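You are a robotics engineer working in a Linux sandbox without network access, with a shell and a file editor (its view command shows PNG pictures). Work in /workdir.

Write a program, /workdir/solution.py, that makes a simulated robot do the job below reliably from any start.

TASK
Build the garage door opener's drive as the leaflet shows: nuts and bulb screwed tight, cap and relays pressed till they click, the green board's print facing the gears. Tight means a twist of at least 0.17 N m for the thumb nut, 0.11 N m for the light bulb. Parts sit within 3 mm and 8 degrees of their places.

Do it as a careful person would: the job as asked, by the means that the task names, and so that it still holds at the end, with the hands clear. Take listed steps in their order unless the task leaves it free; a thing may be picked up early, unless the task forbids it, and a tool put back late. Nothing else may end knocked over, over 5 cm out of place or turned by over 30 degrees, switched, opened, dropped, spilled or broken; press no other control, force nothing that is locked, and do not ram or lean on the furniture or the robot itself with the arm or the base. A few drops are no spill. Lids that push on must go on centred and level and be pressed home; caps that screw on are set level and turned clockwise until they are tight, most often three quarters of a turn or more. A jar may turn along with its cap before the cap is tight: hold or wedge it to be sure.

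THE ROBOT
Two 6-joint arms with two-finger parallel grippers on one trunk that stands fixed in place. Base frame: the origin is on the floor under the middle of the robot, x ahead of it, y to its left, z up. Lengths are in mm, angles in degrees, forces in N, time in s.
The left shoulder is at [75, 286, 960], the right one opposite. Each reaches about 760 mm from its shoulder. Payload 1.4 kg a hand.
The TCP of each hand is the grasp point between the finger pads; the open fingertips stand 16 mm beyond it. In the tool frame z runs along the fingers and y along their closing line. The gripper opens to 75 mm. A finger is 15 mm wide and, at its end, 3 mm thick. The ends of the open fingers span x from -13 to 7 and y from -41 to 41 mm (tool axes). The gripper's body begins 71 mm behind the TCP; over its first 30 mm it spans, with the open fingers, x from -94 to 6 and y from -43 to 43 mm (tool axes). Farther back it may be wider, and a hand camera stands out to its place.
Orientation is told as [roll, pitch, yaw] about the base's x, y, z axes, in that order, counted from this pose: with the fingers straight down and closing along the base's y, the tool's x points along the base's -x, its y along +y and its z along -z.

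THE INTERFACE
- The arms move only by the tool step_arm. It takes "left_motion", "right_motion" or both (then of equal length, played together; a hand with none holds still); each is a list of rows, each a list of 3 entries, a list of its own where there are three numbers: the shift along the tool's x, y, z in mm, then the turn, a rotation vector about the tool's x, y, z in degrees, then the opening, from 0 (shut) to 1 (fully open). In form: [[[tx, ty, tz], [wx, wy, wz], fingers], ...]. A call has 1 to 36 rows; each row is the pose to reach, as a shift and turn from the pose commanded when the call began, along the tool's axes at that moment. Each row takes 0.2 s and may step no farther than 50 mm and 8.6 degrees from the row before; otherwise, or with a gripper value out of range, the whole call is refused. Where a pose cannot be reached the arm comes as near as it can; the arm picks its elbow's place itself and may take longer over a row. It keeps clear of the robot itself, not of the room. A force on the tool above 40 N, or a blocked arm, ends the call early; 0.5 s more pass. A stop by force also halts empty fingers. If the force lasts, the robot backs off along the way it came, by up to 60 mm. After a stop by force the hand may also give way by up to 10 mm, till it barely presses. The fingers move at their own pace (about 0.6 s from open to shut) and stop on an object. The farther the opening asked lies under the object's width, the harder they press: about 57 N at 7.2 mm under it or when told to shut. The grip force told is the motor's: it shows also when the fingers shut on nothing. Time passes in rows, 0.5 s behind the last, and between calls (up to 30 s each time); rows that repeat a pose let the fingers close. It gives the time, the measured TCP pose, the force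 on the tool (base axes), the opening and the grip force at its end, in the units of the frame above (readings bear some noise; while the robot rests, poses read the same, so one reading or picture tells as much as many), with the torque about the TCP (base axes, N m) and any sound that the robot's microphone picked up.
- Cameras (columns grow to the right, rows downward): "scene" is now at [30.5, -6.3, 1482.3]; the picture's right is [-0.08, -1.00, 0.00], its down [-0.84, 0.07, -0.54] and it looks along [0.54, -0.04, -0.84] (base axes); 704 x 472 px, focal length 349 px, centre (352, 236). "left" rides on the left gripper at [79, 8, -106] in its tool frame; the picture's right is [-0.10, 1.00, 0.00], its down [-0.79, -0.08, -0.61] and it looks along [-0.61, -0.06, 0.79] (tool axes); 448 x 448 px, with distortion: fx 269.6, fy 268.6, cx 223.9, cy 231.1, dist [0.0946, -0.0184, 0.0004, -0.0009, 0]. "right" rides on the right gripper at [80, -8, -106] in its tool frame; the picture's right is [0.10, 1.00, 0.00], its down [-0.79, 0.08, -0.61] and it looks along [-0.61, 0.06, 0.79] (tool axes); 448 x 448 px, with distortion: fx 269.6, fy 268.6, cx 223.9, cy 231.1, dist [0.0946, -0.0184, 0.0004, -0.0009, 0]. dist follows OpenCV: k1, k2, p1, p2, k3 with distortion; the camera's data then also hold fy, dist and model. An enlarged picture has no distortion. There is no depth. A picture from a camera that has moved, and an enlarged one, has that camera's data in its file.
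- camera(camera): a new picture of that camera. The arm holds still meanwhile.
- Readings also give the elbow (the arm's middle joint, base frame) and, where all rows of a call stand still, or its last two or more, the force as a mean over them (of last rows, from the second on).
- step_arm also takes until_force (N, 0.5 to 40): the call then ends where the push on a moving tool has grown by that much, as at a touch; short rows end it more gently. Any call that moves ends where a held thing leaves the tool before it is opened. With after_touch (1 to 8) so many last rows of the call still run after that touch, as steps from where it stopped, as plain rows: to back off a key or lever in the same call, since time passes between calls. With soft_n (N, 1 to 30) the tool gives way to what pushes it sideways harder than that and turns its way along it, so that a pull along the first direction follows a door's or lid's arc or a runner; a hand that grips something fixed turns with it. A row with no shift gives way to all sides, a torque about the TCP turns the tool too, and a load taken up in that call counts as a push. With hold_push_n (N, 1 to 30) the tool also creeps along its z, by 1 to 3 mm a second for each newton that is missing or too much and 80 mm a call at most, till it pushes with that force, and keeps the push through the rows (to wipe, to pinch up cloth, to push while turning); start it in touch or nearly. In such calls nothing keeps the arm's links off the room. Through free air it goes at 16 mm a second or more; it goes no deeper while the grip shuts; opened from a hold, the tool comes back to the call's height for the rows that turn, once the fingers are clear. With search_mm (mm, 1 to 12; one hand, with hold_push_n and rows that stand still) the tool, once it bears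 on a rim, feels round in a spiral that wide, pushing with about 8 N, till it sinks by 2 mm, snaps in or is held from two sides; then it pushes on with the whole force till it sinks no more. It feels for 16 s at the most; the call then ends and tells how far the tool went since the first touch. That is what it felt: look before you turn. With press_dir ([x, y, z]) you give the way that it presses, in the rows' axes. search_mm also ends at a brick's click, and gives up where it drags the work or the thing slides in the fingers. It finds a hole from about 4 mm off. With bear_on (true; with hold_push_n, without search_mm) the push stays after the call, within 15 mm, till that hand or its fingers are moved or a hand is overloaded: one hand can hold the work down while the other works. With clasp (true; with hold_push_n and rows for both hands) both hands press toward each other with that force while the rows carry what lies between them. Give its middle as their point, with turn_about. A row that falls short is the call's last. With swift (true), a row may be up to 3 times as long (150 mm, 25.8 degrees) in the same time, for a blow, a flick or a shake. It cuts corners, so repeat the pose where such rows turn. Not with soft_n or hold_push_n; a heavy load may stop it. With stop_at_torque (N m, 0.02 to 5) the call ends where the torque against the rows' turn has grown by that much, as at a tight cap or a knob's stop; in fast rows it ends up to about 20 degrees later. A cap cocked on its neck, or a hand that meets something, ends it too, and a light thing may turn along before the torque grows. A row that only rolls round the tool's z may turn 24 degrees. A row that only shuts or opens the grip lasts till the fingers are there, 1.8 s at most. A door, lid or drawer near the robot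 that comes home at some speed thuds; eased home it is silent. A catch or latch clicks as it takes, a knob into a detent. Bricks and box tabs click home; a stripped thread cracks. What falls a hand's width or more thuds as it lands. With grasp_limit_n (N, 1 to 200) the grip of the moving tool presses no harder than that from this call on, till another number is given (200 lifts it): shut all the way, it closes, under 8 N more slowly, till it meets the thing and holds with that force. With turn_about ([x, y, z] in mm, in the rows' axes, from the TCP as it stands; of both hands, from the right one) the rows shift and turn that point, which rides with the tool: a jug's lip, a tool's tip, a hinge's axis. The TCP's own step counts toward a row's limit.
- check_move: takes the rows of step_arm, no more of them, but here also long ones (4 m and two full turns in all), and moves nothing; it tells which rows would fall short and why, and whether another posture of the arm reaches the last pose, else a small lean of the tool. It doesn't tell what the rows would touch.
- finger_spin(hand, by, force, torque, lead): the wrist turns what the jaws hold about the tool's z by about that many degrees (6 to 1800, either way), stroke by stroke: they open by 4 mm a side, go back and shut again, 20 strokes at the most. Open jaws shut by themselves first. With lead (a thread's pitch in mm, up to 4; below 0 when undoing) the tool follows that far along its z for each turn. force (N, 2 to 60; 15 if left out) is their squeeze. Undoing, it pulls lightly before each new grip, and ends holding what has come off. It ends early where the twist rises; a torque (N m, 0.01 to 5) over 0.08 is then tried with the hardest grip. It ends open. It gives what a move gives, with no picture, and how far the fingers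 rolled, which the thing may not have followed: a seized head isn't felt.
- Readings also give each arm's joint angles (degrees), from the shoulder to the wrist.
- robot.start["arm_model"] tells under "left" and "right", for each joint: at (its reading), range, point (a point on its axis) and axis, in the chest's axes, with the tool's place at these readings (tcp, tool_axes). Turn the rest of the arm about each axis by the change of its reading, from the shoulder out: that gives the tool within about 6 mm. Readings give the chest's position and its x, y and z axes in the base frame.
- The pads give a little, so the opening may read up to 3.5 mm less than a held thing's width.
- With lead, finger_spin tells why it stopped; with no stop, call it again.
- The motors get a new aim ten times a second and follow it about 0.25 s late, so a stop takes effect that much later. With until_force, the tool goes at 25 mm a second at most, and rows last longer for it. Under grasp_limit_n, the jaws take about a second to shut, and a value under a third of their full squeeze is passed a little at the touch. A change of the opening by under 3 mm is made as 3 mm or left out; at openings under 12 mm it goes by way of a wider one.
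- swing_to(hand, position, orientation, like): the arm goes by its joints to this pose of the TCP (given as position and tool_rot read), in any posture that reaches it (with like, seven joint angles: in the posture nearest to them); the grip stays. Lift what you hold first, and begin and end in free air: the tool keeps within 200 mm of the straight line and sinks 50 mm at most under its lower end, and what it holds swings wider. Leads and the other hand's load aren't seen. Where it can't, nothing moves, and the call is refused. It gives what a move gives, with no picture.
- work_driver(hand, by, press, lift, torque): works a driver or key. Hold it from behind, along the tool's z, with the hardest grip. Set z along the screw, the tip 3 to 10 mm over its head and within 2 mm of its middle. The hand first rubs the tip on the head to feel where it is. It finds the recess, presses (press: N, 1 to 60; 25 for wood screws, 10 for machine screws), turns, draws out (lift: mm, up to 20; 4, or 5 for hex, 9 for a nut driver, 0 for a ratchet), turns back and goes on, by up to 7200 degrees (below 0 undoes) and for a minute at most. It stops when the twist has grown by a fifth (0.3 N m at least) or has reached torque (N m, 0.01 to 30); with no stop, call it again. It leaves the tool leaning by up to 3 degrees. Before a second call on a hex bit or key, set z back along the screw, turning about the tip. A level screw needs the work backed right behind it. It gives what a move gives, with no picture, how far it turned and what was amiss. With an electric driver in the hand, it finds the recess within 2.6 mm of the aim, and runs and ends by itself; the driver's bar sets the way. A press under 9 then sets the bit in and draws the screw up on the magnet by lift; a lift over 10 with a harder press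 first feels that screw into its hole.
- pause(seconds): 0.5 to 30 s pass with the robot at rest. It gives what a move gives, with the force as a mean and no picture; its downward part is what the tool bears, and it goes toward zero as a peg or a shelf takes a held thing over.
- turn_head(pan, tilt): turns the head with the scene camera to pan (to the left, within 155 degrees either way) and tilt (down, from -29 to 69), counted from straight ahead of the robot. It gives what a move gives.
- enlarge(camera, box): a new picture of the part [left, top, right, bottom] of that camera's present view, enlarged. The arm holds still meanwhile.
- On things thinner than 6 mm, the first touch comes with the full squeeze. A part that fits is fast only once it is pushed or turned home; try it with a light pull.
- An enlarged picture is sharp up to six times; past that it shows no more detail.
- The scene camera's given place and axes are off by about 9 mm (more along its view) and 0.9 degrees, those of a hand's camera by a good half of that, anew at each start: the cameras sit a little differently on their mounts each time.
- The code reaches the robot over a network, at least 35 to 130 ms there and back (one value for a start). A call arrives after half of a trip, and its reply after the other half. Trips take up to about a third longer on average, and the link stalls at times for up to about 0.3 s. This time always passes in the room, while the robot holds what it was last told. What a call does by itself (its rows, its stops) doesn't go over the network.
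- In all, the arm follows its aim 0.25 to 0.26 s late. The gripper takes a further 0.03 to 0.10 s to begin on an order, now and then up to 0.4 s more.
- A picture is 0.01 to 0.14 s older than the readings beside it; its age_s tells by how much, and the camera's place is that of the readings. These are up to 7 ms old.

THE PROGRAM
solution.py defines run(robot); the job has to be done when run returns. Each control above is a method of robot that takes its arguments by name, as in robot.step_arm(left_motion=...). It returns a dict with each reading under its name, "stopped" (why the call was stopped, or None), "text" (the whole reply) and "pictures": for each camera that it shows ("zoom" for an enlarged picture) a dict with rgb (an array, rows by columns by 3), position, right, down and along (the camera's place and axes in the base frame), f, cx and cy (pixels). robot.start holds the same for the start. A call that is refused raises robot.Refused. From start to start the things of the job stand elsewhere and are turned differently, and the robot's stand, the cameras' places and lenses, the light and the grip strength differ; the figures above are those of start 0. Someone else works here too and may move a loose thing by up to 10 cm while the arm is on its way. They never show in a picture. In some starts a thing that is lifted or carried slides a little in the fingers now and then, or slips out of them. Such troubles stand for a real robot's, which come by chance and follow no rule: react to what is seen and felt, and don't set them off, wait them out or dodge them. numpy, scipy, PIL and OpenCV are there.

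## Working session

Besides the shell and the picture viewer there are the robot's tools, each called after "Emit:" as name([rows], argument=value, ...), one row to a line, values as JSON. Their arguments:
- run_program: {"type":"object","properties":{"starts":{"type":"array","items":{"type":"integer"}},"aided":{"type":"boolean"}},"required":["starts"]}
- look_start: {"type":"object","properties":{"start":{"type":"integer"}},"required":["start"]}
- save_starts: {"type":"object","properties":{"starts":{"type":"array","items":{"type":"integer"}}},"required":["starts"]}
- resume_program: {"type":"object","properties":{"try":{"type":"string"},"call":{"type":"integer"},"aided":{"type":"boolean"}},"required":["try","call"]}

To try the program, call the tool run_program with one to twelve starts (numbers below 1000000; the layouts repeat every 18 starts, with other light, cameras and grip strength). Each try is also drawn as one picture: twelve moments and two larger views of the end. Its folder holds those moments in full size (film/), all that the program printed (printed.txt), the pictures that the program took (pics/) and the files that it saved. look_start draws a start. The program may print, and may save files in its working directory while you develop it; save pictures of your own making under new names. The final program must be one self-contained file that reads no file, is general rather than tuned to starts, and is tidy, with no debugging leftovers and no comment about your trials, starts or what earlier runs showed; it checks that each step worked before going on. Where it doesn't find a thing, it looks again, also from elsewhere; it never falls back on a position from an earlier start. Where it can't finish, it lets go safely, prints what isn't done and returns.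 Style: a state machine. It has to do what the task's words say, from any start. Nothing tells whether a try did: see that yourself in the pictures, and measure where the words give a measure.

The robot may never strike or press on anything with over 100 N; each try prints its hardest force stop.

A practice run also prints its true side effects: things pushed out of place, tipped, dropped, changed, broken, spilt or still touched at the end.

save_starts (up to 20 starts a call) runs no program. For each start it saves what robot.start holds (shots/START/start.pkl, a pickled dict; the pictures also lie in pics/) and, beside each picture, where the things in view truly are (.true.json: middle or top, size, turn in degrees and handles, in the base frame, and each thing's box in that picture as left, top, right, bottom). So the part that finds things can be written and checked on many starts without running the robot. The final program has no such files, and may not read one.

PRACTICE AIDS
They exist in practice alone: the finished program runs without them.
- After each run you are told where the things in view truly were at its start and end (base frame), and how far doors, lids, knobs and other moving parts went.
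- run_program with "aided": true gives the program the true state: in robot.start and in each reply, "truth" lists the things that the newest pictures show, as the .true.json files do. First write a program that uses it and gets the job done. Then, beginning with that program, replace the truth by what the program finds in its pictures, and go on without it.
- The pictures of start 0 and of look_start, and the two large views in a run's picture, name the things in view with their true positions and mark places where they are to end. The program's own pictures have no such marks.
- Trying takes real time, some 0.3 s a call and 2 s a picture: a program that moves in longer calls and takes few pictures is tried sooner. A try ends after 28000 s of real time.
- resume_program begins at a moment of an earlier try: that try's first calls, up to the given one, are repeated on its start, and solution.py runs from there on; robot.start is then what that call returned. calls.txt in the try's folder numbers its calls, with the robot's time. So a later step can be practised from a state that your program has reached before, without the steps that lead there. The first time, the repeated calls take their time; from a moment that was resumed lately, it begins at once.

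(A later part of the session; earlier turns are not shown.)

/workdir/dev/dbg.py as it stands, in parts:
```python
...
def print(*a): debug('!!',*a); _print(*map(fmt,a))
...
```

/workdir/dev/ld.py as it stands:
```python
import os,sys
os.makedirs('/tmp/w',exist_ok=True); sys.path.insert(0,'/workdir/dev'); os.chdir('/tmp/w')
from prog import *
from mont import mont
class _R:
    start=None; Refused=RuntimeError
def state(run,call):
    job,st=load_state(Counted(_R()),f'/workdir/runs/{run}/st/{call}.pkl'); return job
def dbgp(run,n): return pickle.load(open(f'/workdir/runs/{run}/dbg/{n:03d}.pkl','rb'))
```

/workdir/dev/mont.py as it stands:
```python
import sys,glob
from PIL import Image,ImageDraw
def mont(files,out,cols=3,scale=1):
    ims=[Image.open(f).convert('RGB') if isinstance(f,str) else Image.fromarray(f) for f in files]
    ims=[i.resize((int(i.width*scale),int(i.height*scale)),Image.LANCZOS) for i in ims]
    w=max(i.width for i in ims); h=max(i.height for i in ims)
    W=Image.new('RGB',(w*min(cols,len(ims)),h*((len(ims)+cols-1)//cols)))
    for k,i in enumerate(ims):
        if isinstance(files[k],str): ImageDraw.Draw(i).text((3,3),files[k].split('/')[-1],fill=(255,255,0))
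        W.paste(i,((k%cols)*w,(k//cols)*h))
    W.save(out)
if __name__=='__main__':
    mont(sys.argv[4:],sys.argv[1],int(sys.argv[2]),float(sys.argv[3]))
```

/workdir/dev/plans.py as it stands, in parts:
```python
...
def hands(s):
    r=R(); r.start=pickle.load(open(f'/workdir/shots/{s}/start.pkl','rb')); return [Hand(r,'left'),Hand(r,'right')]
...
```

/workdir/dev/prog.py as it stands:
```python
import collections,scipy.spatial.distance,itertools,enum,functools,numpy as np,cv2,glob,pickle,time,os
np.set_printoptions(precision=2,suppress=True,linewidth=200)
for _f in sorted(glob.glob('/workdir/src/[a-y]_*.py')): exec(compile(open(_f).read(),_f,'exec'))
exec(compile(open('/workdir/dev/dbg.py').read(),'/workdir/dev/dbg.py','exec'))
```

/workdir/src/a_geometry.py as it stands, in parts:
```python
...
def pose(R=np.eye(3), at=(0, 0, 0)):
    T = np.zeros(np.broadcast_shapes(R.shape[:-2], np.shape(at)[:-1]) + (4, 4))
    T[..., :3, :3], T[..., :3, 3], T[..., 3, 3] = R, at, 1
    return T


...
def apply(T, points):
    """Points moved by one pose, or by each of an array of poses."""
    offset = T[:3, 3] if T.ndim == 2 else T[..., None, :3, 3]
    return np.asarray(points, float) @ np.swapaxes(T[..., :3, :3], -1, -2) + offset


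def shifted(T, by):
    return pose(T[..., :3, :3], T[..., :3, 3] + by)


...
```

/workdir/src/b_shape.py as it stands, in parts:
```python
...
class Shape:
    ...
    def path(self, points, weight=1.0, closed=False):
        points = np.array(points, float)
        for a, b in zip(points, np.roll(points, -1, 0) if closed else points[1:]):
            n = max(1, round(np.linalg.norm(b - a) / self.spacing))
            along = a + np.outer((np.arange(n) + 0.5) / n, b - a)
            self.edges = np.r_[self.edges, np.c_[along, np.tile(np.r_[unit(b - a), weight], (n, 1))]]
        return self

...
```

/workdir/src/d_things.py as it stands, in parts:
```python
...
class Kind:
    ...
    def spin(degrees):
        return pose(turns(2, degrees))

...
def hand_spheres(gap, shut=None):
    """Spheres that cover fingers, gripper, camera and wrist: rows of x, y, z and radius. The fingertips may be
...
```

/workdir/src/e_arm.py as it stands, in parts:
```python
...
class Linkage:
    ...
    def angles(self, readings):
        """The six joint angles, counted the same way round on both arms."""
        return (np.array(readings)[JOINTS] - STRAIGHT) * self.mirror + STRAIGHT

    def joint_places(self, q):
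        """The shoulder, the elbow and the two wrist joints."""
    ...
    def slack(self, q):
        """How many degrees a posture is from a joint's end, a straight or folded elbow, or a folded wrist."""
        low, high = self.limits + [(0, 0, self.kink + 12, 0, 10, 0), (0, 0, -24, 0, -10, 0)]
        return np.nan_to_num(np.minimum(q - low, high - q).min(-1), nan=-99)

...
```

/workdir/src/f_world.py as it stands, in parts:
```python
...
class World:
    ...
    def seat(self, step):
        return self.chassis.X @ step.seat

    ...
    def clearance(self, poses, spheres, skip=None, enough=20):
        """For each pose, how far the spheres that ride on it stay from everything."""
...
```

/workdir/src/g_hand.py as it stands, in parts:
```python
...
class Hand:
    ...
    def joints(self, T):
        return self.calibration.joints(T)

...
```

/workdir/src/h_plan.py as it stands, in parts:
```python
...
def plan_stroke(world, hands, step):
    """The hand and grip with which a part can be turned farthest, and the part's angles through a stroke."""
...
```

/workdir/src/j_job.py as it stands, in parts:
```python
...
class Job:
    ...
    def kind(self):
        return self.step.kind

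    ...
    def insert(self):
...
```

View /tmp/m.png

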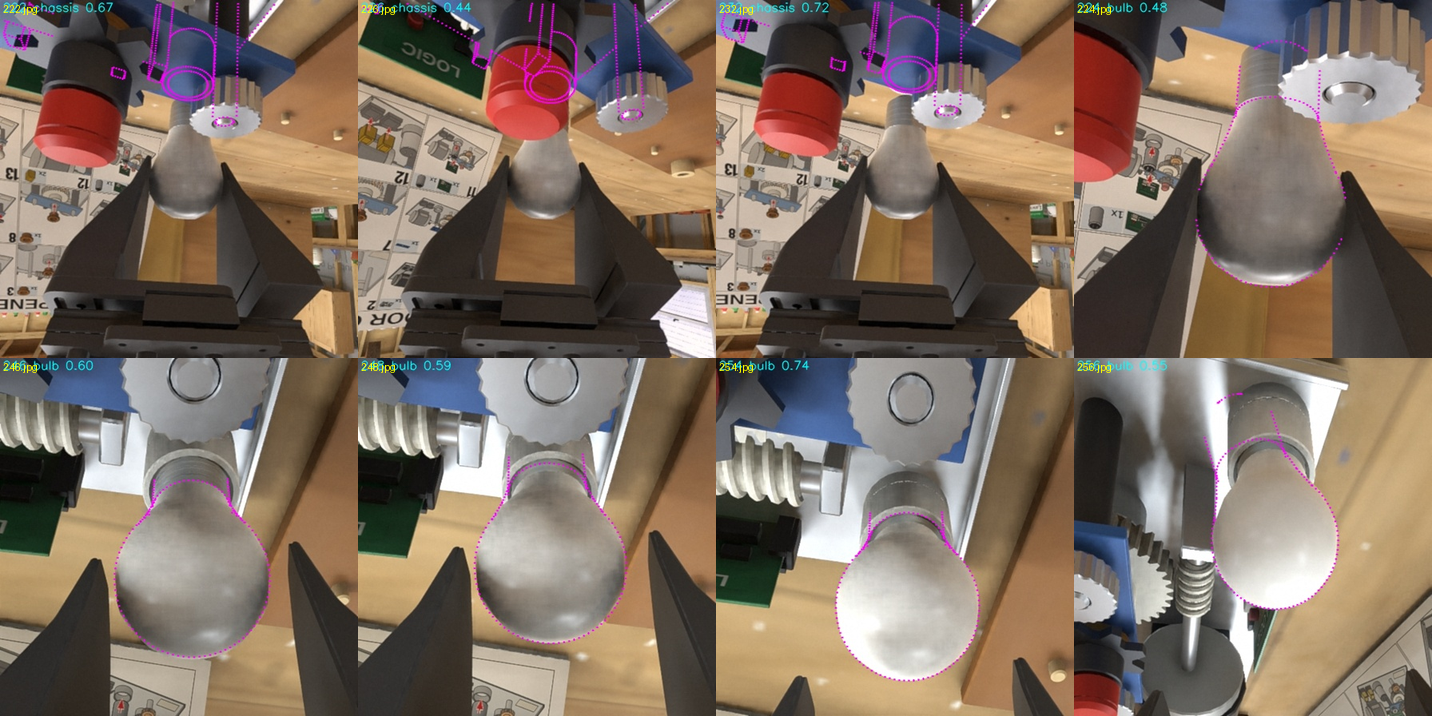

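```bash
cd /workdir; cat > dev/lc.sh <<'E'
#!/bin/bash
# lc.sh run fromcall tocall : compact log excerpt by call number
grep -v 'TEXT stops so far: [0-9]*$' /workdir/runs/$1/log.txt | awk -v a=$2 -v b=$3 '/^[A-Z_]+ .*call=/{split($(NF-1),x,"=");c=x[2]+0} c>=a&&c<=b' | sed -E 's/ cpu=.*//; s/^([A-Z_]+) .* t=[0-9]+ call=/\1@/; s/ entry [0-9.]+//; s/(bearings . [0-9.]+ [0-9]+) \[([^ ]+ [^ ]+ [^ ]+).*/\1 [\2]/; s/ \[0.00 0.00 0.00\]//; s/^ +//; s/^(stroke [0-9.]+ \[[^]]*\]).*/\1/; s/TEXT stops so far: [0-9]+ \/ //; s/; the commanded pose.*//' | cut -c1-130 | awk '/^[A-Z_]+@/{printf "\n%s ",$0;next}{printf "| %s ",$0}'; echo
E
chmod +x dev/lc.sh; dev/lc.sh 014_start18 850 930; dev/lc.sh 014_start24 565 616;  dev/lc.sh 014_start24 715 760
```

```text
INSPECT@860 | #179 sight l 0.83 159 [-0.00 -0.37 0.23] turn 0.40 | mark -0.78 -0.80 | seat cost 1006.64 0.00 held [14.7 0.1 9.4] [-1.00 -0.01 0.00] 
HANDOVER@861 | #180 sight l 0.77 159 [-0.09 -0.63 -0.34] turn 1.60 | mark -0.80 -0.80 | #181 sight r 0.73 298 [-0.1 -1.9 1.2] turn 0.90 | #182 sight r 0.73 296 [0.00 -0.72 -0.29] turn 0.30 | reached [0.0 -1.2 0.7] | closed 58.80 60.00 [-0.7 -0.4 1.1] | lag l [0.0 -0.8 0.6 -1.0 0.4 0.5] 
INSPECT@876 | #183 sight r 0.73 284 [-0.3 1.5 0.5] turn 1.60 | mark 0.98 1.00 | seat cost 68.64 12.00 held [35.7 -0.2 38.5] [-0.79 0.01 -0.62] 
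CARRY@877 | #184 bearings r 0.72 49 [0.4 -2.5 -0.1] | #185 sight r 0.63 280 [-0.38 0.39 -0.21] turn 1.40 | mark 0.97 1.00 
INSERT@880 | #186 bearings r 0.67 82 [-1.4 3.3 4.0] | aligned 0 [-0.7 -0.0 29.2] | lowered 0 [2.5 0.9 26.2] | lowered 1 [1.3 2.3 25.5] | lowered 2 [-0.6 -0.2 14.4] | lag r [0.1 -0.6 0.1 0.2 0.8 1.2] | lowered 0 [-1.1 0.7 13.6] 
RELEASE@887 
VERIFY@890 | #187 bearings r 0.65 69 [-2.6 -1.1 -2.5] | #188 sight r 0.04 21 [3.0 9.3 -1.8] turn 0.30 | #189 bearings r 0.78 240 [3.0 0.9 -2.3] | #190 sight r 0.66 207 [6.4 -1.6 -4.4] turn 1.80 | mark 0.66 1.00 | verify 0.66 [-0.2 4.1 -2.0] [4.1 -2.0 7.9] | #191 bearings l 0.74 199 [-1.6 -0.3 1.1] | #192 sight l 0.64 225 [0.2 -3.2 0.6] turn 1.80 | mark 0.54 1.00 | verify 0.64 [0.7 0.1 2.9] [1.3 2.9 6.7] | !! board: the part does not sit in its place 
APPROACH@902 | #193 sight l 0.69 179 [0.7 -4.4 -1.9] turn 0.80 | #194 bearings l 0.79 84 [1.2 0.9 -1.1] | pick left 8.13 lean 40 width 60.00 74.00 seat 1.56 tilt 0.55 [589.3 -17.3 765.1] | #195 sight l 0.34 70 [-2.2 -0.5 -2.6] turn 18.20 | !! board: the part is no longer where it was 
RECOVER@909 
LOCATE@910 | gone board 0.99 | chassis 0.77 [-0.03 0.14 -0.00 -0.00 -0.00 0.02] | found board [1.0 0.0] [593.0 -15.1 737.5] 
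STUDY@915 | #196 sight r 0.63 245 [6.7 2.4 -6.8] turn 2.40 | mark 0.64 1.00 | #197 bearings r 0.79 254 [1.5 -3.4 0.4] 
APPROACH@919 | #198 sight l 0.67 189 [-8.5 -2.7 6.1] turn 2.30 | #199 bearings l 0.70 79 [0.13 -0.20 -0.03] | pick left 8.50 lean 40 width 60.00 74.00 seat 1.56 tilt 0.69 [589.5 -17.3 765.3] | #200 sight l 0.80 79 [0.0 2.1 -1.4] turn 18.30 
GRASP@927 | !! board: the left arm cannot reach that far 
FINISH@928 | !! not done: board, capacitor, first relay, second relay, bulb 
NEXT@930 
LOCATE@930 | chassis 0.77 [-0.04 0.15 -0.00 -0.00 -0.00 0.02] 

INSPECT@565 | #123 sight r 0.63 116 [0.27 -0.00 -0.70] turn 0.50 | seat cost 1.72 0.00 held [3.8 -0.1 23.9] [-0.33 0.00 -0.94] 
CARRY@566 | lag r [0.1 0.4 1.6 -0.6 -0.0 -0.2] | #124 bearings r 0.71 477 [-2.6 -4.0 -2.2] | #125 sight r 0.63 117 [-0.12 -0.06 0.07] turn 0.20 
INSERT@569 | lag r [0.1 1.7 -1.2 0.4 0.2 -0.2] | #126 bearings r 0.70 439 [-0.8 -0.2 1.5] | aligned 0 [0.1 -0.4 22.4] | lowered 0 [-0.2 0.4 12.3] | lowered 0 [0.4 -2.0 6.0] 
RELEASE@576 
VERIFY@578 | #127 bearings r 0.73 490 [-3.7 0.3 -1.4] | #128 sight r 0.58 122 [0.90 0.03 0.43] turn 1.30 | verify 0.58 [0.4 0.2 7.0] [0.5 7.0 1.3] 
SCREW@581 | screwing right [180.0 60.0] 30.00 | #129 bearings r 0.61 738 [-12.7 -3.9 -3.1] | TEXT stops so far: 1, the hardest at 40 N / stopped in row 7 (right hand): the force on the tool passed its limit at 40 N (the rea | !! second thumb nut: the right arm was stopped: stopped in row 7 (right hand): the force on the tool passed its limit at 40 N (the 
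RECOVER@586 | TEXT stops so far: 1, the hardest at 40 N | TEXT stops so far: 2, the hardest at 40 N / stopped in row 5 (right hand): the force on the tool passed its limit at 40 N (the rea | !! second thumb nut: the right arm was stopped: stopped in row 5 (right hand): the force on the tool passed its limit at 40 N (the 
RECOVER@588 
LOCATE@588 | TEXT stops so far: 2, the hardest at 40 N | TEXT stops so far: 2, the hardest at 40 N | gone thumb nut 0.82 | chassis 0.73 [-0.07 0.06 -0.00 0.00 -0.00 0.04] | found thumb nut [0.62 0.62 0.09 0.63 0.15 0.54 0.44 0.54 0.38 0.00] [535.2 -175.1 762.8] 
STUDY@597 | TEXT stops so far: 2, the hardest at 40 N | TEXT stops so far: 2, the hardest at 40 N | #130 sight r 0.65 160 [-12.2 10.0 10.7] turn 70.30 | TEXT stops so far: 2, the hardest at 40 N | TEXT stops so far: 2, the hardest at 40 N | #131 sight r 0.49 142 [10.3 -5.5 -19.3] turn 55.80 | TEXT stops so far: 2, the hardest at 40 N | TEXT stops so far: 2, the hardest at 40 N | #132 sight r 0.60 158 [1.2 -3.4 -13.7] turn 60.40 
APPROACH@606 | TEXT stops so far: 2, the hardest at 40 N | TEXT stops so far: 2, the hardest at 40 N | #133 sight r 0.09 128 [8.6 2.4 3.8] turn 1.50 | !! second thumb nut: the part is no longer where it was 
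FINISH@609 | TEXT stops so far: 2, the hardest at 40 N | !! not done: second thumb nut, sprocket, cap, board, capacitor, first relay, second relay, bulb 
NEXT@610 
LOCATE@610 | chassis 0.73 [-0.08 0.07 -0.00 0.00 -0.00 0.04] 
STUDY@613 | TEXT stops so far: 2, the hardest at 40 N | TEXT stops so far: 2, the hardest at 40 N | #134 sight r 0.78 168 [0.5 -6.7 1.7] turn 1.90 
APPROACH@616 | TEXT stops so far: 2, the hardest at 40 N | TEXT stops so far: 2, the hardest at 40 N | #135 sight r 0.76 169 [-0.6 -2.0 1.7] turn 0.20 | pick right 2.20 lean 30 width 21.60 35.60 seat 1.78 tilt 2.02 [440.9 -395.8 761.7] | TEXT stops so far: 2, the hardest at 40 N | TEXT stops so far: 2, the hardest at 40 N | #136 sight r 0.09 171 [-0.2 -1.7 -0.4] turn 5.60 | !! sprocket: the part is no longer where it was 

CARRY@715 | TEXT stops so far: 2, the hardest at 40 N | lag r [-0.2 1.7 -0.1 0.3 0.5 -0.1] | TEXT stops so far: 2, the hardest at 40 N | #159 bearings r 0.58 162 [0.1 -0.8 -1.7] | #160 sight r 0.35 285 [-3.2 -0.6 0.3] turn 4.10 | #161 sight r 0.39 276 [-3.6 -0.4 0.3] turn 8.20 | mark 0.97 0.91 
INSPECT@719 | #162 sight r 0.45 275 [-2.6 -0.1 0.6] turn 5.80 | #163 sight r 0.41 235 [-1.9 -0.0 0.5] turn 8.60 | mark 0.99 0.73 | seat cost 1002.40 0.00 held [36.5 0.3 36.9] [-0.81 -0.00 -0.58] 
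HANDOVER@720 | TEXT stops so far: 2, the hardest at 40 N | #164 sight r 0.58 334 [0.4 3.6 1.4] turn 3.70 | mark 0.98 1.00 
INSPECT@722 | #165 sight r 0.73 291 [0.3 2.0 1.2] turn 9.90 | mark 0.94 1.00 | seat cost 4.04 0.00 held [27.6 -0.1 46.3] [-0.65 0.01 -0.76] 
CARRY@723 | TEXT stops so far: 2, the hardest at 40 N | #166 bearings r 0.57 118 [-0.8 1.0 -1.4] | #167 sight r 0.57 294 [2.7 1.2 -0.8] turn 3.30 | mark 0.96 1.00 
INSPECT@726 | #168 sight r 0.57 294 [0.17 0.00 -0.05] turn 0.30 | mark 0.96 1.00 | seat cost 12.66 4.00 held [27.2 0.9 47.7] [-0.70 0.00 -0.72] 
CARRY@727 | TEXT stops so far: 2, the hardest at 40 N | #169 bearings r 0.58 122 [1.7 -2.2 0.3] | #170 sight r 0.60 295 [0.20 -0.03 -0.04] turn 0.30 | mark 0.96 1.00 
INSERT@730 | TEXT stops so far: 2, the hardest at 40 N | #171 bearings r 0.51 220 [-0.1 -1.0 3.2] | TEXT stops so far: 2, the hardest at 40 N | TEXT stops so far: 2, the hardest at 40 N | TEXT stops so far: 2, the hardest at 40 N | aligned 0 [-4.4 -5.7 23.9] | TEXT stops so far: 2, the hardest at 40 N | lowered 0 [-0.7 0.3 13.7] | TEXT stops so far: 2, the hardest at 40 N | lowered 0 [0.5 -1.5 4.2] 
RELEASE@737 | TEXT stops so far: 2, the hardest at 40 N | TEXT stops so far: 2, the hardest at 40 N | TEXT stops so far: 2, the hardest at 40 N 
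VERIFY@740 | TEXT stops so far: 2, the hardest at 40 N | #172 bearings r 0.58 144 [-1.9 1.2 -2.2] | #173 sight r 0.29 20 [0.3 0.8 -9.4] turn 1.60 | TEXT stops so far: 2, the hardest at 40 N | TEXT stops so far: 2, the hardest at 40 N | TEXT stops so far: 2, the hardest at 40 N | lag l [-0.1 -0.2 1.0 -0.5 -0.2 0.3] | #174 bearings l 0.69 280 [0.8 2.2 1.0] | #175 sight l 0.16 132 [-7.7 -4.2 -16.7] turn 3.60 | TEXT stops so far: 2, the hardest at 40 N | TEXT stops so far: 2, the hardest at 40 N | TEXT stops so far: 2, the hardest at 40 N | #176 bearings r 0.57 280 [3.3 0.9 -1.6] | #177 sight r 0.15 136 [-5.2 -0.4 -10.1] turn 6.00 | !! board: the part is not to be seen in its place 
RECOVER@753 
LOCATE@753 | TEXT stops so far: 2, the hardest at 40 N | chassis 0.72 [-0.08 0.07 -0.00 0.00 -0.00 0.04] | found board [0.40 0.31 0.39 0.00] [622.2 -272.4 752.1] | found board [0.40 0.31 0.34 0.00] [621.7 -272.1 752.5] | found board [0.40 0.32 0.34 0.00] [622.1 -272.3 752.2] | found relay [1.3 0.0] [449.2 -252.8 762.0] | found relay [1.3 0.0] [565.0 -426.4 754.7] | found bulb [1.2 0.0] [759.6 -304.1 754.0] | found capacitor [1.0 0.0] [747.3 -243.9 759.6] | !! board: the part is not to be seen 
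```

```bash
cd /workdir/dev; sed -i "s/grep -v 'TEXT stops so far: \[0-9\]\*\$'/grep -vE 'TEXT stops so far: [0-9]*(, the hardest at [0-9]+ N)?\$'/; s/TEXT stops so far: \[0-9\]+ \\\\\/ /TEXT stops so far[^\\\\\/]*\\\\\/ /" lc.sh; cat lc.sh | cut -c1-200; python mont.py /tmp/m.png 4 0.8 ../runs/014_start24/dbg/{127,129,133,136,160,169,171,174}.jpg ../runs/014_start18/dbg/{185,186,190,192}.jpg; sed -n '580,590p' ../runs/014_start24/calls.txt | cut -c1-200; grep -A3 'SCREW second' ../runs/014_start24/log.txt | head -5; grep -m2 'passed its limit' ../runs/014_start24/log.txt
```

```text
#!/bin/bash
# lc.sh run fromcall tocall : compact log excerpt by call number
grep -vE 'TEXT stops so far: [0-9]*(, the hardest at [0-9]+ N)?$' /workdir/runs/$1/log.txt | awk -v a=$2 -v b=$3 '/^[A-Z_]+ .*call=/{split($(NF-1),x,"=");c=x[2]+0} c>=a&&c<=b' | sed -E 's/ cpu=.*//; s
580 917.3 s enlarge
581 917.5 s enlarge
582 918.6 s step_arm
583 921.6 s step_arm
584 921.6 s enlarge
585 922.8 s step_arm
586 924.6 s step_arm
587 925.4 s swing_to
588 926.9 s step_arm
589 927.7 s swing_to
590 933.6 s step_arm
SCREW second thumb nut t=917 call=581 cpu=101
   screwing right [180.0 60.0] 30.00
   #129 bearings r 0.61 738 [-12.7 -3.9 -3.1 -0.1 -0.7 -0.3]
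   TEXT stops so far: 1, the hardest at 40 N / stopped in row 7 (right hand): the force on the tool passed its limit at 40 N (the readings are from after the stop); the commanded pose is now the measured one
   TEXT stops so far: 1, the hardest at 40 N / stopped in row 7 (right hand): the force on the tool passed its limit at 40 N (the readings are from after the stop); the commanded pose is now the measured one
   !! second thumb nut: the right arm was stopped: stopped in row 7 (right hand): the force on the tool passed its limit at 40 N (the readings are from after the stop); the commanded pose is now the measured one
```

View /tmp/m.png

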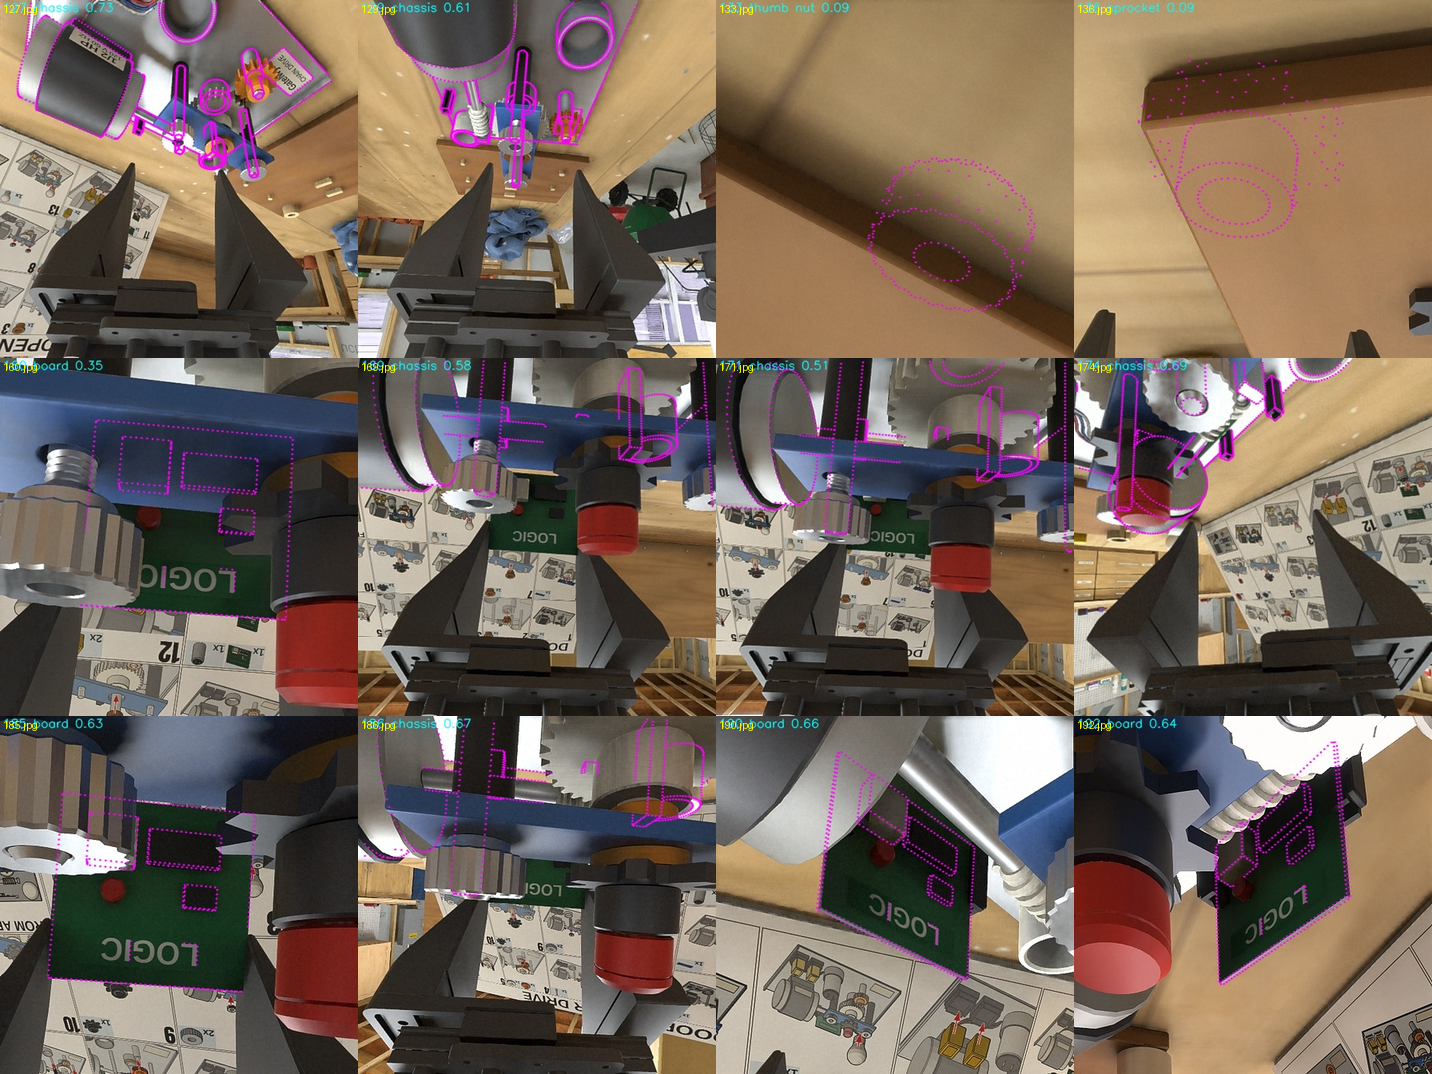

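```bash
cd /workdir/dev; cat > /tmp/t.py <<'E'
import sys; sys.path.insert(0,'/workdir/dev')
from ld import *
import builtins; print=builtins.print
j=state('014_start24',581); W=j.world; h=j.hands[1]
k=plan_stroke(W,j.hands,j.step); print(k.angles, k.cost)
for lift in (35,20,0):
    T=shifted(W.seat(j.step),(7+lift)*EZ)@j.kind.spin(k.angles[0])@k.G
    q=h.joints(T); print(lift,q,h.linkage.slack(q),T[:3,3],T[:3,2],W.clearance(T[None],hand_spheres(36)))
print(h.linkage.joint_places(q), h.linkage.limits)
print((T@h.mount)[:3,3], apply(inv(W.chassis.X),(T@h.mount)[:3,3]))
d=dbgp('014_start24',129); print(d['q'],d['tool'][:3,3]); print(h.calibration.errors, len(h.calibration.sightings)); print(np.array([s[0] for s in h.calibration.sightings]))
E
python /tmp/t.py; ls ../runs/014_start24/film; sed -n 31,45p ../src/d_things.py
```

```text
[180.   172.94 165.88 158.82 151.76 144.71 137.65 130.59 123.53 116.47 109.41 102.35  95.29  88.24  81.18  74.12  67.06  60.  ] -6.5
35 [-28.45  61.51  31.25  66.41 115.99  62.53] 3.471146940778656 [546.79  -4.5  886.01] [-0.04  0.5  -0.87] [20.84]
20 [-28.45  60.15  37.33  61.69 115.99  62.53] 9.556106680481633 [546.79  -4.5  871.01] [-0.04  0.5  -0.87] [11.47]
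0 [-28.45  59.58  42.97  56.62 115.99  62.53] 15.193398739872116 [546.79  -4.5  851.01] [-0.04  0.5  -0.87] [5.37]
[[  77.72 -290.44  960.  ]
 [ 277.88 -181.99 1093.66]
 [ 499.58  -61.87 1099.04]
 [ 522.72  -49.34 1029.88]] [[-173.  -88.    2.  -88.    2. -118.]
 [ 148.  118.  175.   88.  178.  118.]]
[ 565.89 -134.58  902.22] [135.19   2.74 160.05]
[-28.35  61.49  32.    66.62 115.89  62.59] [544.46  -7.15 882.26]
[ 0.17  2.02 -1.66  7.64  1.18  0.92 33.86  2.81  1.28 -0.91  1.38  2.   -0.07 -0.15 -0.17] 12
[[-30.9   29.62  78.61  51.96  90.13  -0.19]
 [-26.36  29.01  77.59  45.88 105.32  35.7 ]
 [-39.    30.9   74.73  48.96  72.56 -40.96]
 [-32.67  25.09  92.6    9.94  87.87  -2.18]
 [-40.01  39.63  75.3   18.86  76.42 -16.33]
 [-31.7   50.1   56.7   39.44 115.28  40.38]
 [-18.5   33.42  96.71  32.3   88.69  -1.91]
 [-21.09  24.33 107.11  35.62  98.27  70.16]
 [-46.64  54.79  46.48  40.35  62.19 -38.67]
 [ -8.99  32.33  98.77  11.12  88.75  -1.1 ]
 [ -8.81  37.38  84.82  30.98  89.61   1.6 ]
 [-33.12  58.1   36.09  57.91  89.42   0.42]]
00_0s.png
01_47s.png
02_89s.png
03_152s.png
04_239s.png
05_375s.png
06_519s.png
07_722s.png
08_898s.png
09_1111s.png
10_1300s.png
11_1600s.png
        for side in (-1, 1):
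            shape.box((x + 12.08 * side - 1.58, y - 13.5, 12), (x + 12.08 * side + 1.58, y + 13.5, 21.6), 0)
            shape.box((x - 10.5, y + 15.05 * side - 1.55, 12), (x + 10.5, y + 15.05 * side + 1.55, 21.6), 0)
            shape.path([(x + 13.66 * side, y - 13.5, 21.6), (x + 13.66 * side, y + 13.5, 21.6)])
            shape.path([(x - 10.5, y + 16.6 * side, 21.6), (x + 10.5, y + 16.6 * side, 21.6)])
    for x, y in GUIDES:
        shape.box((x - 4.1, y - 4.1, FLOOR), (x + 4.1, y + 4.1, 32.6), 0.6)
    return shape


def tray_shape(side, slab=True, holders=True):
    """A tray's slab with the blocks that parts rest on, its holders, or both."""
    shape = Shape(4)
    if slab:
        shape.box((-110, -120, 0), (110, 120, TRAY_TOP), 0.6)
```

```bash
cd /workdir; dev/lc.sh 014_start28 405 545 | cut -c1-1100
```

```text
GRASP@408 | reached [1.7 -0.0 0.4] | closed 23.80 25 [1.8 0.0 0.4] 
INSPECT@413 | #98 sight r 0.70 136 [-0.91 -0.81 0.46] turn 0.20 | seat cost 2.84 0.00 held [8.6 -0.2 19.7] [-0.64 0.01 -0.77] 
CARRY@414 | lag r [-0.1 -0.3 1.1 -0.6 0.1 -0.1] | #99 bearings r 0.85 195 [0.81 -0.96 -0.86] | #100 sight r 0.69 135 [-0.02 0.01 -0.01] turn 0.10 
INSERT@417 | #101 bearings r 0.81 101 [0.34 0.19 -0.56] | aligned 0 [-0.3 0.2 16.3] | lowered 0 [1.6 0.1 7.1] 
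RELEASE@421 
VERIFY@423 | #102 bearings r 0.87 63 [0.51 -0.16 -0.52] | #103 sight r 0.65 129 [2.1 1.3 -0.8] turn 0.40 | verify 0.65 [0.0 0.2 7.5] [0.2 7.5 0.4] 
SCREW@426 | screwing left [465.0 330.0] 10.00 | #104 bearings l 0.80 488 [0.5 1.7 0.6] | #105 bearings l 0.79 307 [0.58 0.34 -0.58] | #106 sight l 0.62 119 [-0.11 0.29 -0.00] turn 1.10 | height 7.57 0.00 0.08 | stroke 44 [0.06] | stroke 44 [0.06] | !! first thumb nut: the fingers did not close on the part 
RECOVER@446 
LOCATE@448 | gone thumb nut 0.94 | chassis 0.73 [-0.28 -0.10 0.00 0.00 -0.00 0.15] | found thumb nut [0.54 0.53 0.08 0.28 0.12 0.53 0.36 0.58 0.37 0.00] [286.5 -295.7 759.7] 
STUDY@456 | #107 sight r 0.73 115 [-2.0 -0.6 -1.4] turn 1.10 
APPROACH@459 | #108 sight r 0.66 126 [0.1 -2.5 0.2] turn 0.40 | pick right 8.59 lean 40 width 25 39 seat 3.07 tilt 0.54 [583.9 -330.9 764.2] | #109 sight r 0.68 128 [0.03 -0.10 -0.18] turn 0.20 
GRASP@465 | reached [2.2 1.1 0.4] | closed 23.10 25 [2.0 0.9 0.6] 
INSPECT@470 | #110 sight r 0.70 124 [-0.8 -0.1 1.6] turn 0.30 | seat cost 4.32 0.00 held [7.4 -0.2 18.9] [-0.64 0.01 -0.77] 
CARRY@471 | #111 bearings r 0.79 88 [0.82 -0.64 -0.51] | #112 sight r 0.72 128 [-0.46 -0.18 0.13] turn 0.10 
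INSERT@474 | #113 bearings r 0.72 157 [0.08 -0.37 -0.23] | aligned 0 [-0.0 0.8 19.6] | lag r [0.0 -0.2 -2.1 1.6 -0.1 -0.2] | lowered 0 [1.9 1.2 20.6] | lowered 1 [1.5 1.0 19.7] | lowered 2 [1.8 0.7 19.7] | lowered 3 [1.5 0.7 19.5] | lag r [0.0 0.7 -2.5 1.7 0.0 -0.0] | #114 bearings r 0.72 173 [0.17 0.17 -0.57] | #115 sight r 0.69 128 [-0.15 0.03 0.40] turn 0.40 | aligned 1 [-1.0 -0.3 20.8] [-1.4 -0.4 0.0] | lowered 0 [-0.1 -0.1 19.8] | lowered 1 [0.0 -0.6 19.6] | lowered 2 [0.1 -1.2 19.2] | lowered 3 [0.2 -1.3 18.7] | lag r [0.0 0.6 -1.3 1.1 -0.1 -0.2] | #116 bearings r 0.70 153 [-2.4 2.6 0.6] | #117 sight r 0.69 128 [0.15 -0.00 -0.04] turn 0.10 | aligned 2 [2.3 -1.2 21.6] [1.5 -0.7 0.0] | lowered 0 [1.4 0.5 20.4] | lowered 1 [1.1 -0.0 20.1] | lowered 2 [0.9 -0.1 19.8] | lowered 3 [0.9 0.2 19.4] | lag r [-0.0 -0.6 1.1 -0.7 -0.1 -0.1] | lag r [0.0 1.0 -2.2 1.4 -0.1 -0.1] | #118 bearings r 0.67 207 [1.7 -2.0 0.0] | #119 sight r 0.70 128 [-0.11 -0.02 0.03] turn 0.10 | aligned 3 [-1.7 1.6 20.9] [-0.7 1.8 0.0] | lag r [-0.0 -0.6 -1.1 1.1 0.1 0.1] | lowered 0 [-0.4 2.7 20.4] | lowered 1 [-
RECOVER@534 | lag r [-0.1 -0.7 2.0 -1.0 0.2 -0.1] 
INSPECT@535 | #124 sight r 0.71 128 [-2.7 -0.4 0.7] turn 0.20 | seat cost 5.01 0.00 held [7.8 -0.2 17.9] [-0.65 0.00 -0.76] 
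CARRY@536 | #125 bearings r 0.78 105 [-0.14 0.61 -0.18] | #126 sight r 0.70 128 [0.22 0.18 -0.09] turn 0.10 
INSERT@539 | #127 bearings r 0.70 112 [1.7 -2.0 -0.5] | aligned 0 [-0.3 -0.1 20.6] [-0.00 0.00 0.00] | lowered 0 [1.6 2.3 19.5] | lowered 1 [2.0 -0.1 20.1] | lowered 2 [1.0 -0.6 19.3] | lowered 3 [-0.4 1.0 19.1] | lag r [-0.0 -0.4 1.1 -1.4 -0.2 -0.1] | #128 bearings r 0.75 120 [-2.0 2.0 0.1] | #129 sight r 0.69 128 [0.15 0.03 -0.07] turn 0.10 | aligned 1 [0.1 -0.8 22.1] [-0.3 -1.4 0.0] | lowered 0 [0.8 -0.2 19.9] | lowered 1 [-0.1 -2.3 20.1] | lowered 2 [0.2 -1.8 20.0] | lowered 3 [0.5 -1.3 19.4] | lag r [0.0 -0.8 1.0 -0.2 -0.1 -0.1] | #130 bearings r 0.72 106 [-0.18 0.07 0.55] | #131 sight r 0.72 124 [2.1 0.8 -0.6] turn 0.20 | aligned 2 [3.2 -0.5 20.1] [1.4 1.0 0.0] | lag r [-0.1 -0.5 -1.0 1.1 -0.5 0.1] | lowered 0 [1.7 1.2 19.3] | lowered 1 [1.8 0.4 19.7] | lowered 2 [1.6 0.5 19.5] | lowered 3 [1.3 0.6 19.2] | #132 bearings r 0.68 207 [2.5 -2.2 -0.7] | #133 sight r 0.67 126 [-2.8 -0.3 0.7] turn 0.30 | aligned 3 [-3.7 -2.3 20.7] [-1.9 0.3 0.0] | !! first thumb nut: the right arm cannot reach that far 
```

```bash
cd /workdir; dev/lc.sh 014_start19 670 690 | cut -c1-700;  dev/lc.sh 014_start20 785 815 | cut -c1-700; dev/lc.sh 014_start28 1100 1185 | cut -c1-1000
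```

```text
INSPECT@670 | #145 sight r 0.77 120 [0.19 -0.06 -0.32] turn 0.10 | seat cost 4.20 0.00 held [10.3 -0.2 19.8] [-0.77 0.00 -0.64] 
CARRY@671 | #146 bearings r 0.65 127 [6.1 2.2 -0.9] | #147 sight r 0.75 119 [-0.16 -0.06 -0.03] turn 0.10 
INSERT@674 | #148 bearings r 0.59 283 [4.2 -5.0 -2.5] | aligned 0 [-0.3 2.6 15.8] | lowered 0 [2.7 0.3 7.9] | lowered 0 [1.3 3.5 7.7] | lowered 1 [2.8 0.1 8.0] | lowered 2 [2.3 0.7 7.0] 
PRESS@683 | press 7 [0.9 0.7 6.0]  [-2.2, -3.9, 3.8] | press 12 [0.8 1.0 4.1]  [-1.8, -2.7, 10.2] | stopped in row 5 (right hand): the arm was blocked | !! cap: the right arm was stopped: stopped in row 5 (right hand): the arm was blocked 
RECOVER@686 | lag r [0.0 -0.2 1.2 -0.9 -0.1 -0.1] 
INSPECT@688 | #149 sight r 0.76 120 [0.17 0.06 -0.03] turn 0.30 | seat cost 4.17 0.00 held [10.3 -0.2 19.9] [-0.76 0.00 -0.64] 
CARRY@689 | #150 bearings r 0.54 148 [-1.6 -1.8 2.4] | #151 sight r 0.76 120 [-0.02 -0.01 0.00] turn 0.00 

PRESS@799 | press 7 [-0.6 1.6 5.5]  [-1.2, 0.6, 6.2] | press 12 [-0.2 1.5 3.4]  [-4.1, 1.3, 10.8] | press 17 [-0.4 1.1 0.3]  [-0.9, 0.5, 15.4] | stopped in row 5 (left hand): the arm was blocked | !! cap: the left arm was stopped: stopped in row 5 (left hand): the arm was blocked 
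RECOVER@803 
INSPECT@805 | #161 sight l 0.49 167 [2.9 -0.1 -4.2] turn 1.40 | #162 sight l 0.79 131 [0.2 -4.0 2.8] turn 57.40 | seat cost 1011.46 0.00 held [9.8 -0.1 6.4] [-0.88 0.02 0.48] 
HANDOVER@806 | #163 sight l 0.77 131 [0.01 0.03 -0.01] turn 0.10 | #164 sight r 0.83 79 [-2.3 -1.8 2.6] turn 1.60 | #165 sight r 0.80 71 [0.17 -0.09 -0.30] turn 0.00 | lag r [0.9 -0.5 -0.7 1.2 0.1 0.8] | reached [-2.3 0.4 -2.3] | closed 0.00 20 [-1.1 -0.3 3.5] | !! cap: the fingers did not close on the part 

RELEASE@1105 | lag l [0.1 -0.7 1.1 -0.7 -0.0 0.0] 
VERIFY@1108 | #261 bearings l 0.72 307 [0.03 0.03 0.02] | #262 sight l 0.74 133 [-0.2 0.3 2.0] turn 0.20 | verify 0.74 [-0.1 -0.1 9.5] [0.1 9.5 0.2] 
SCREW@1111 | screwing left [135.0 30.0] 30.00 | #263 bearings l 0.68 153 [0.1 1.5 -0.5] | #264 bearings l 0.70 64 [1.2 -0.4 0.8] | #265 sight l 0.71 80 [-0.07 0.13 -0.01] turn 1.00 | height 9.43 0.00 0.08 | stroke 14 [0.06] | lag l [0.0 -0.6 1.2 -0.8 0.0 -0.2] | stroke 14 [0.08] | stroke 14 [0.06] | stroke 14 [0.03] | stroke 14 [0.06] | #266 bearings l 0.59 68 [-1.2 -0.5 0.0] | #267 sight l 0.74 43 [-1.7 0.0 -4.7] turn 0.10 | height 3.89 0.08 0.06 | stroke 14 [0.06] | stroke 14 [0.08] | stroke 14 [0.07] | #268 bearings l 0.61 44 [-5.4 -0.6 -0.0] | #269 sight l 0.00 0 turn 0.00 | !! bulb: the part is not to be seen on its thread 
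RECOVER@1166 | lag l [-0.1 -1.3 0.9 -0.4 0.3 -0.0] 
LOCATE@1167 | gone bulb 0.84 | chassis 0.65 [-0.56 0.19 -0.00 -0.00 0.00 0.28] | found bulb [1.1 0.0] [595.5 83.1 763.7] 
STUDY@1172 | #270 sight l 0.73 124 [-1.7 -0.3 0.3] turn 0.60 | #271 bearings l 0.67 269 [-0.5 0.5 1.5] 
VERIFY@1176 | #272 bearings l 0.70 250 [0.03 0.32 -0.30] | #273 sight l 0.69 123 [-0.05 0.19 -0.39] turn 0.30 | verify 0.69 [0.10 -0.11 0.81] [0.17 0.81 0.08] 
SCREW@1179 | screwing left [135.0 30.0] 30.00 | #274 bearings l 0.67 98 [0.4 1.3 -0.3] | #275 bearings l 0.68 51 [-1.1 -3.7 2.7] | #276 sight l 0.59 55 [-0.1 -0.6 1.1] turn 2.30 | height 1.62 0.00 0.08 | stroke 14 [0.34] | lag l [-0.0 0.5 -1.1 0.8 0.0 -0.0] | #277 bearings l 0.52 55 [0.1 2.1 -1.2] | #278 sight l 0.00 0 turn 0.00 | !! bulb: the part is not to be seen on its thread 
```

```bash
cd /workdir; dev/lc.sh 014_start33 315 345 | cut -c1-500; dev/lc.sh 014_start33 370 400 | cut -c1-700; dev/lc.sh 014_start33 440 603 | cut -c1-600; grep -n 'chassis 0' runs/014_start33/log.txt | cut -c1-70 | awk '{printf "%s %s %s %s %s; ",$1,$3,$4,$5,$9}'
```

```text
STUDY@317 | #75 sight l 0.81 231 [-1.5 -0.9 0.4] turn 0.30 
APPROACH@320 | #76 sight r 0.57 227 [-1.6 2.9 3.9] turn 0.70 | pick right 26.49 lean 150 width 19 33 seat 1001.00 tilt 179.16 [437.4 101.7 737.7] | #77 sight r 0.63 225 [-0.96 0.28 0.41] turn 0.00 
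GRASP@327 | reached [-0.6 -0.1 2.1] | closed 23.60 19 [-1.0 -0.0 2.1] | !! upper bushing: the fingers did not close on the part 
RECOVER@331 
LOCATE@333 | gone bushing 0.77 | chassis 0.80 [0.04 0.00 -0.00 -0.00 0.00 -0.00] | found bushing [1.3 0.0] [438.4 100.1 744.6] 
STUDY@338 | #78 sight l 0.81 231 [-0.67 -0.55 0.26] turn 0.40 
APPROACH@341 | #79 sight l 0.64 222 [0.6 1.4 -0.5] turn 0.30 | pick left 27.13 lean 170 width 19 33 seat 1001.00 tilt 179.43 [438.0 100.3 736.0] | #80 sight l 0.64 219 [-0.17 0.17 -0.28] turn 0.10 

INSERT@372 | lag r [0.3 0.1 -1.1 1.1 0.4 0.1] | #88 bearings r 0.67 206 [0.34 -0.65 0.86] | aligned 0 [-0.1 0.8 50.1] | lowered 0 [1.7 -0.6 41.0] | lowered 0 [-0.1 0.3 29.6] | lowered 0 [1.7 0.4 11.5] | lowered 0 [0.9 1.8 11.9] | lowered 1 [4.1 -0.1 12.1] | lowered 2 [2.8 -0.2 12.1] | lowered 3 [1.1 -0.1 11.8] 
RELEASE@384 
VERIFY@387 | #89 bearings r 0.68 205 [-0.8 1.2 -0.2] | #90 sight r 0.77 158 [0.9 0.7 11.6] turn 3.70 | verify 0.77 [-0.8 -0.1 12.3] [0.3 12.3 3.7] | #91 bearings l 0.72 399 [0.3 1.1 0.3] | #92 sight l 0.88 175 [0.5 0.4 12.2] turn 3.80 | verify 0.88 [-1.1 0.2 12.4] [0.6 12.3 3.8] | #93 bearings l 0.76 650 [-0.7 -0.8 1.0] | #94 sight l 0.78 183 [0.4 0.7 12.1] turn 3.60 | verify 0.78 [-0.6 0.4 11.7] [0.4 11.7 3.6] | !! upper bushing: the part does not sit in its place 
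APPROACH@399 | #95 sight l 0.87 167 [-0.3 -1.1 0.8] turn 0.20 | #96 bearings l 0.76 644 [0.3 1.6 -0.6] | pick left 12.97 lean 30 width 26 40 seat 12.59 tilt 3.82 [554.7 45.9 817.4] | #97 sight l 0.85 163 [-0.63 -0.29 -0.13] turn 0.20 

GRASP@441 | reached [0.2 1.5 1.3] | closed 23.20 25 [0.9 2.1 1.3] 
INSPECT@446 | #107 sight r 0.63 132 [-0.7 -0.7 1.1] turn 0.10 | seat cost 4.08 0.00 held [10.7 -0.0 16.6] [-0.77 -0.00 -0.64] 
CARRY@447 | #108 bearings r 0.71 135 [0.5 0.1 -1.0] | #109 sight r 0.66 129 [-0.35 -0.17 0.01] turn 0.10 
INSERT@450 | !! first thumb nut: the right arm cannot reach that far 
RECOVER@450 | lag r [0.2 -0.5 1.4 -0.6 0.6 0.2] 
INSPECT@451 | #110 sight r 0.61 126 [0.31 0.08 -0.04] turn 0.10 | seat cost 4.06 0.00 held [10.7 -0.0 16.6] [-0.77 -0.00 -0.64] 
CARRY@452 | #111 bearings r 0.67 132 [-1.0 1.0 -1.2] | #112 sight r 0.66 124 [-0.35 -0.16 0.04] turn 0.10 
INSERT@455 | #113 bearings r 0.71 194 [0.11 -0.34 0.62] | aligned 0 [0.7 -0.1 20.3] [-0.00 0.00 0.00] | lowered 0 [2.3 2.4 14.3] | lowered 1 [3.6 -0.4 14.8] | lowered 2 [1.8 -0.5 14.1] | lowered 3 [-1.4 0.6 6.9] 
RELEASE@463 
VERIFY@466 | #114 bearings r 0.65 121 [0.22 0.04 -0.95] | #115 sight r 0.59 129 [3.0 0.4 -0.7] turn 0.20 | verify 0.59 [0.1 0.2 7.3] [0.2 7.3 0.2] 
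SCREW@469 | screwing left [150.0 15.0] 30.00 | #116 bearings l 0.88 167 [0.6 1.2 1.5] | #117 bearings l 0.84 161 [0.0 0.3 -1.4] | #118 sight l 0.66 134 [1.2 1.5 -0.7] turn 0.30 | height 7.45 0.00 0.08 | stroke 44 [0.05] | lag l [0.1 -0.9 1.8 -1.5 -0.4 -0.4] | stroke 44 [0.06] | stroke 44 [0.07] | stroke 44 [0.02] | stroke 44 [0.03] | lag l [-0.2 0.2 -1.8 1.1 -0.2 -0.1] | #119 bearings l 0.86 166 [-1.1 -1.7 -0.2] | #120 sight l 0.63 130 [1.4 1.7 -3.6] turn 0.10 | height 5.11 0.07 0.06 | stroke 44 [0.03] | lag l [0.1 -0.6 1.4 -1.2 -0.3 -0.3] | stroke 44 [0.05] | lag l [0.1 -0.4 1.0 -1.1 -0.4 -0.
RECOVER@582 | lag l [0.0 -0.8 1.6 -1.3 -0.6 -0.5] 
LOCATE@586 | gone thumb nut 0.92 | chassis 0.78 [0.08 0.13 -0.00 -0.00 0.00 -0.08] | found thumb nut [0.58 0.55 0.34 0.46 0.09 0.55 0.40 0.66 0.61 0.00] [292.8 137.7 737.9] 
STUDY@594 | #127 sight l 0.42 166 [-6.3 6.5 -8.3] turn 49.20 | #128 sight l 0.57 142 [-7.2 -4.7 -2.9] turn 130.40 | lag l [-26.1 -8.3 -1.8 -13.5 -41.6 -73.0] | !! first thumb nut: the left arm has fallen short 
FINISH@603 | !! not done: first thumb nut, second thumb nut, sprocket, cap, board, capacitor, first relay, second relay, bulb 
2: 0.78 [0.02 -0.01 -0.03]; 16: 0.78 [0.00 -0.00 0.00]; 30: 0.78 [-0.09 0.00 0.00]; 59: 0.25 [-8.1 6.3 0.8]; 60: 0.79 [0.10 0.04 0.01]; 61: 0.79 [-0.17 0.00 0.01]; 89: 0.80 [0.00 -0.01 -0.00]; 119: 0.81 [-0.12 -0.02 0.01]; 149: 0.82 [-0.12 -0.05 0.01]; 181: 0.81 [-0.12 -0.05 0.01]; 213: 0.27 [-7.5 -8.2 -0.2]; 214: 0.69 [6.6 -3.1 -1.7]; 215: 0.69 [-0.21 0.01 0.00]; 244: 0.80 [0.04 -0.01 -0.01]; 258: 0.80 [0.04 0.00 -0.00]; 334: 0.80 [-0.06 -0.00 -0.01]; 419: 0.78 [0.08 0.13 -0.08]; 430: 0.78 [0.19 0.12 -0.07]; 520: 0.79 [0.10 0.14 -0.08]; 549: 0.78 [0.09 0.14 -0.08]; 581: 0.78 [0.09 0.16 -0.08]; 621: 0.78 [0.09 0.15 -0.08]; 655: 0.77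 [0.08 0.17 -0.09]; 710: 0.16 [-2.1 3.0 -0.5]; 711: 0.60 [-1.1 -0.2 -0.0]; 712: 0.61 [1.2 0.3 0.0]; 765: 0.76 [-0.02 -0.10 0.03]; 
```

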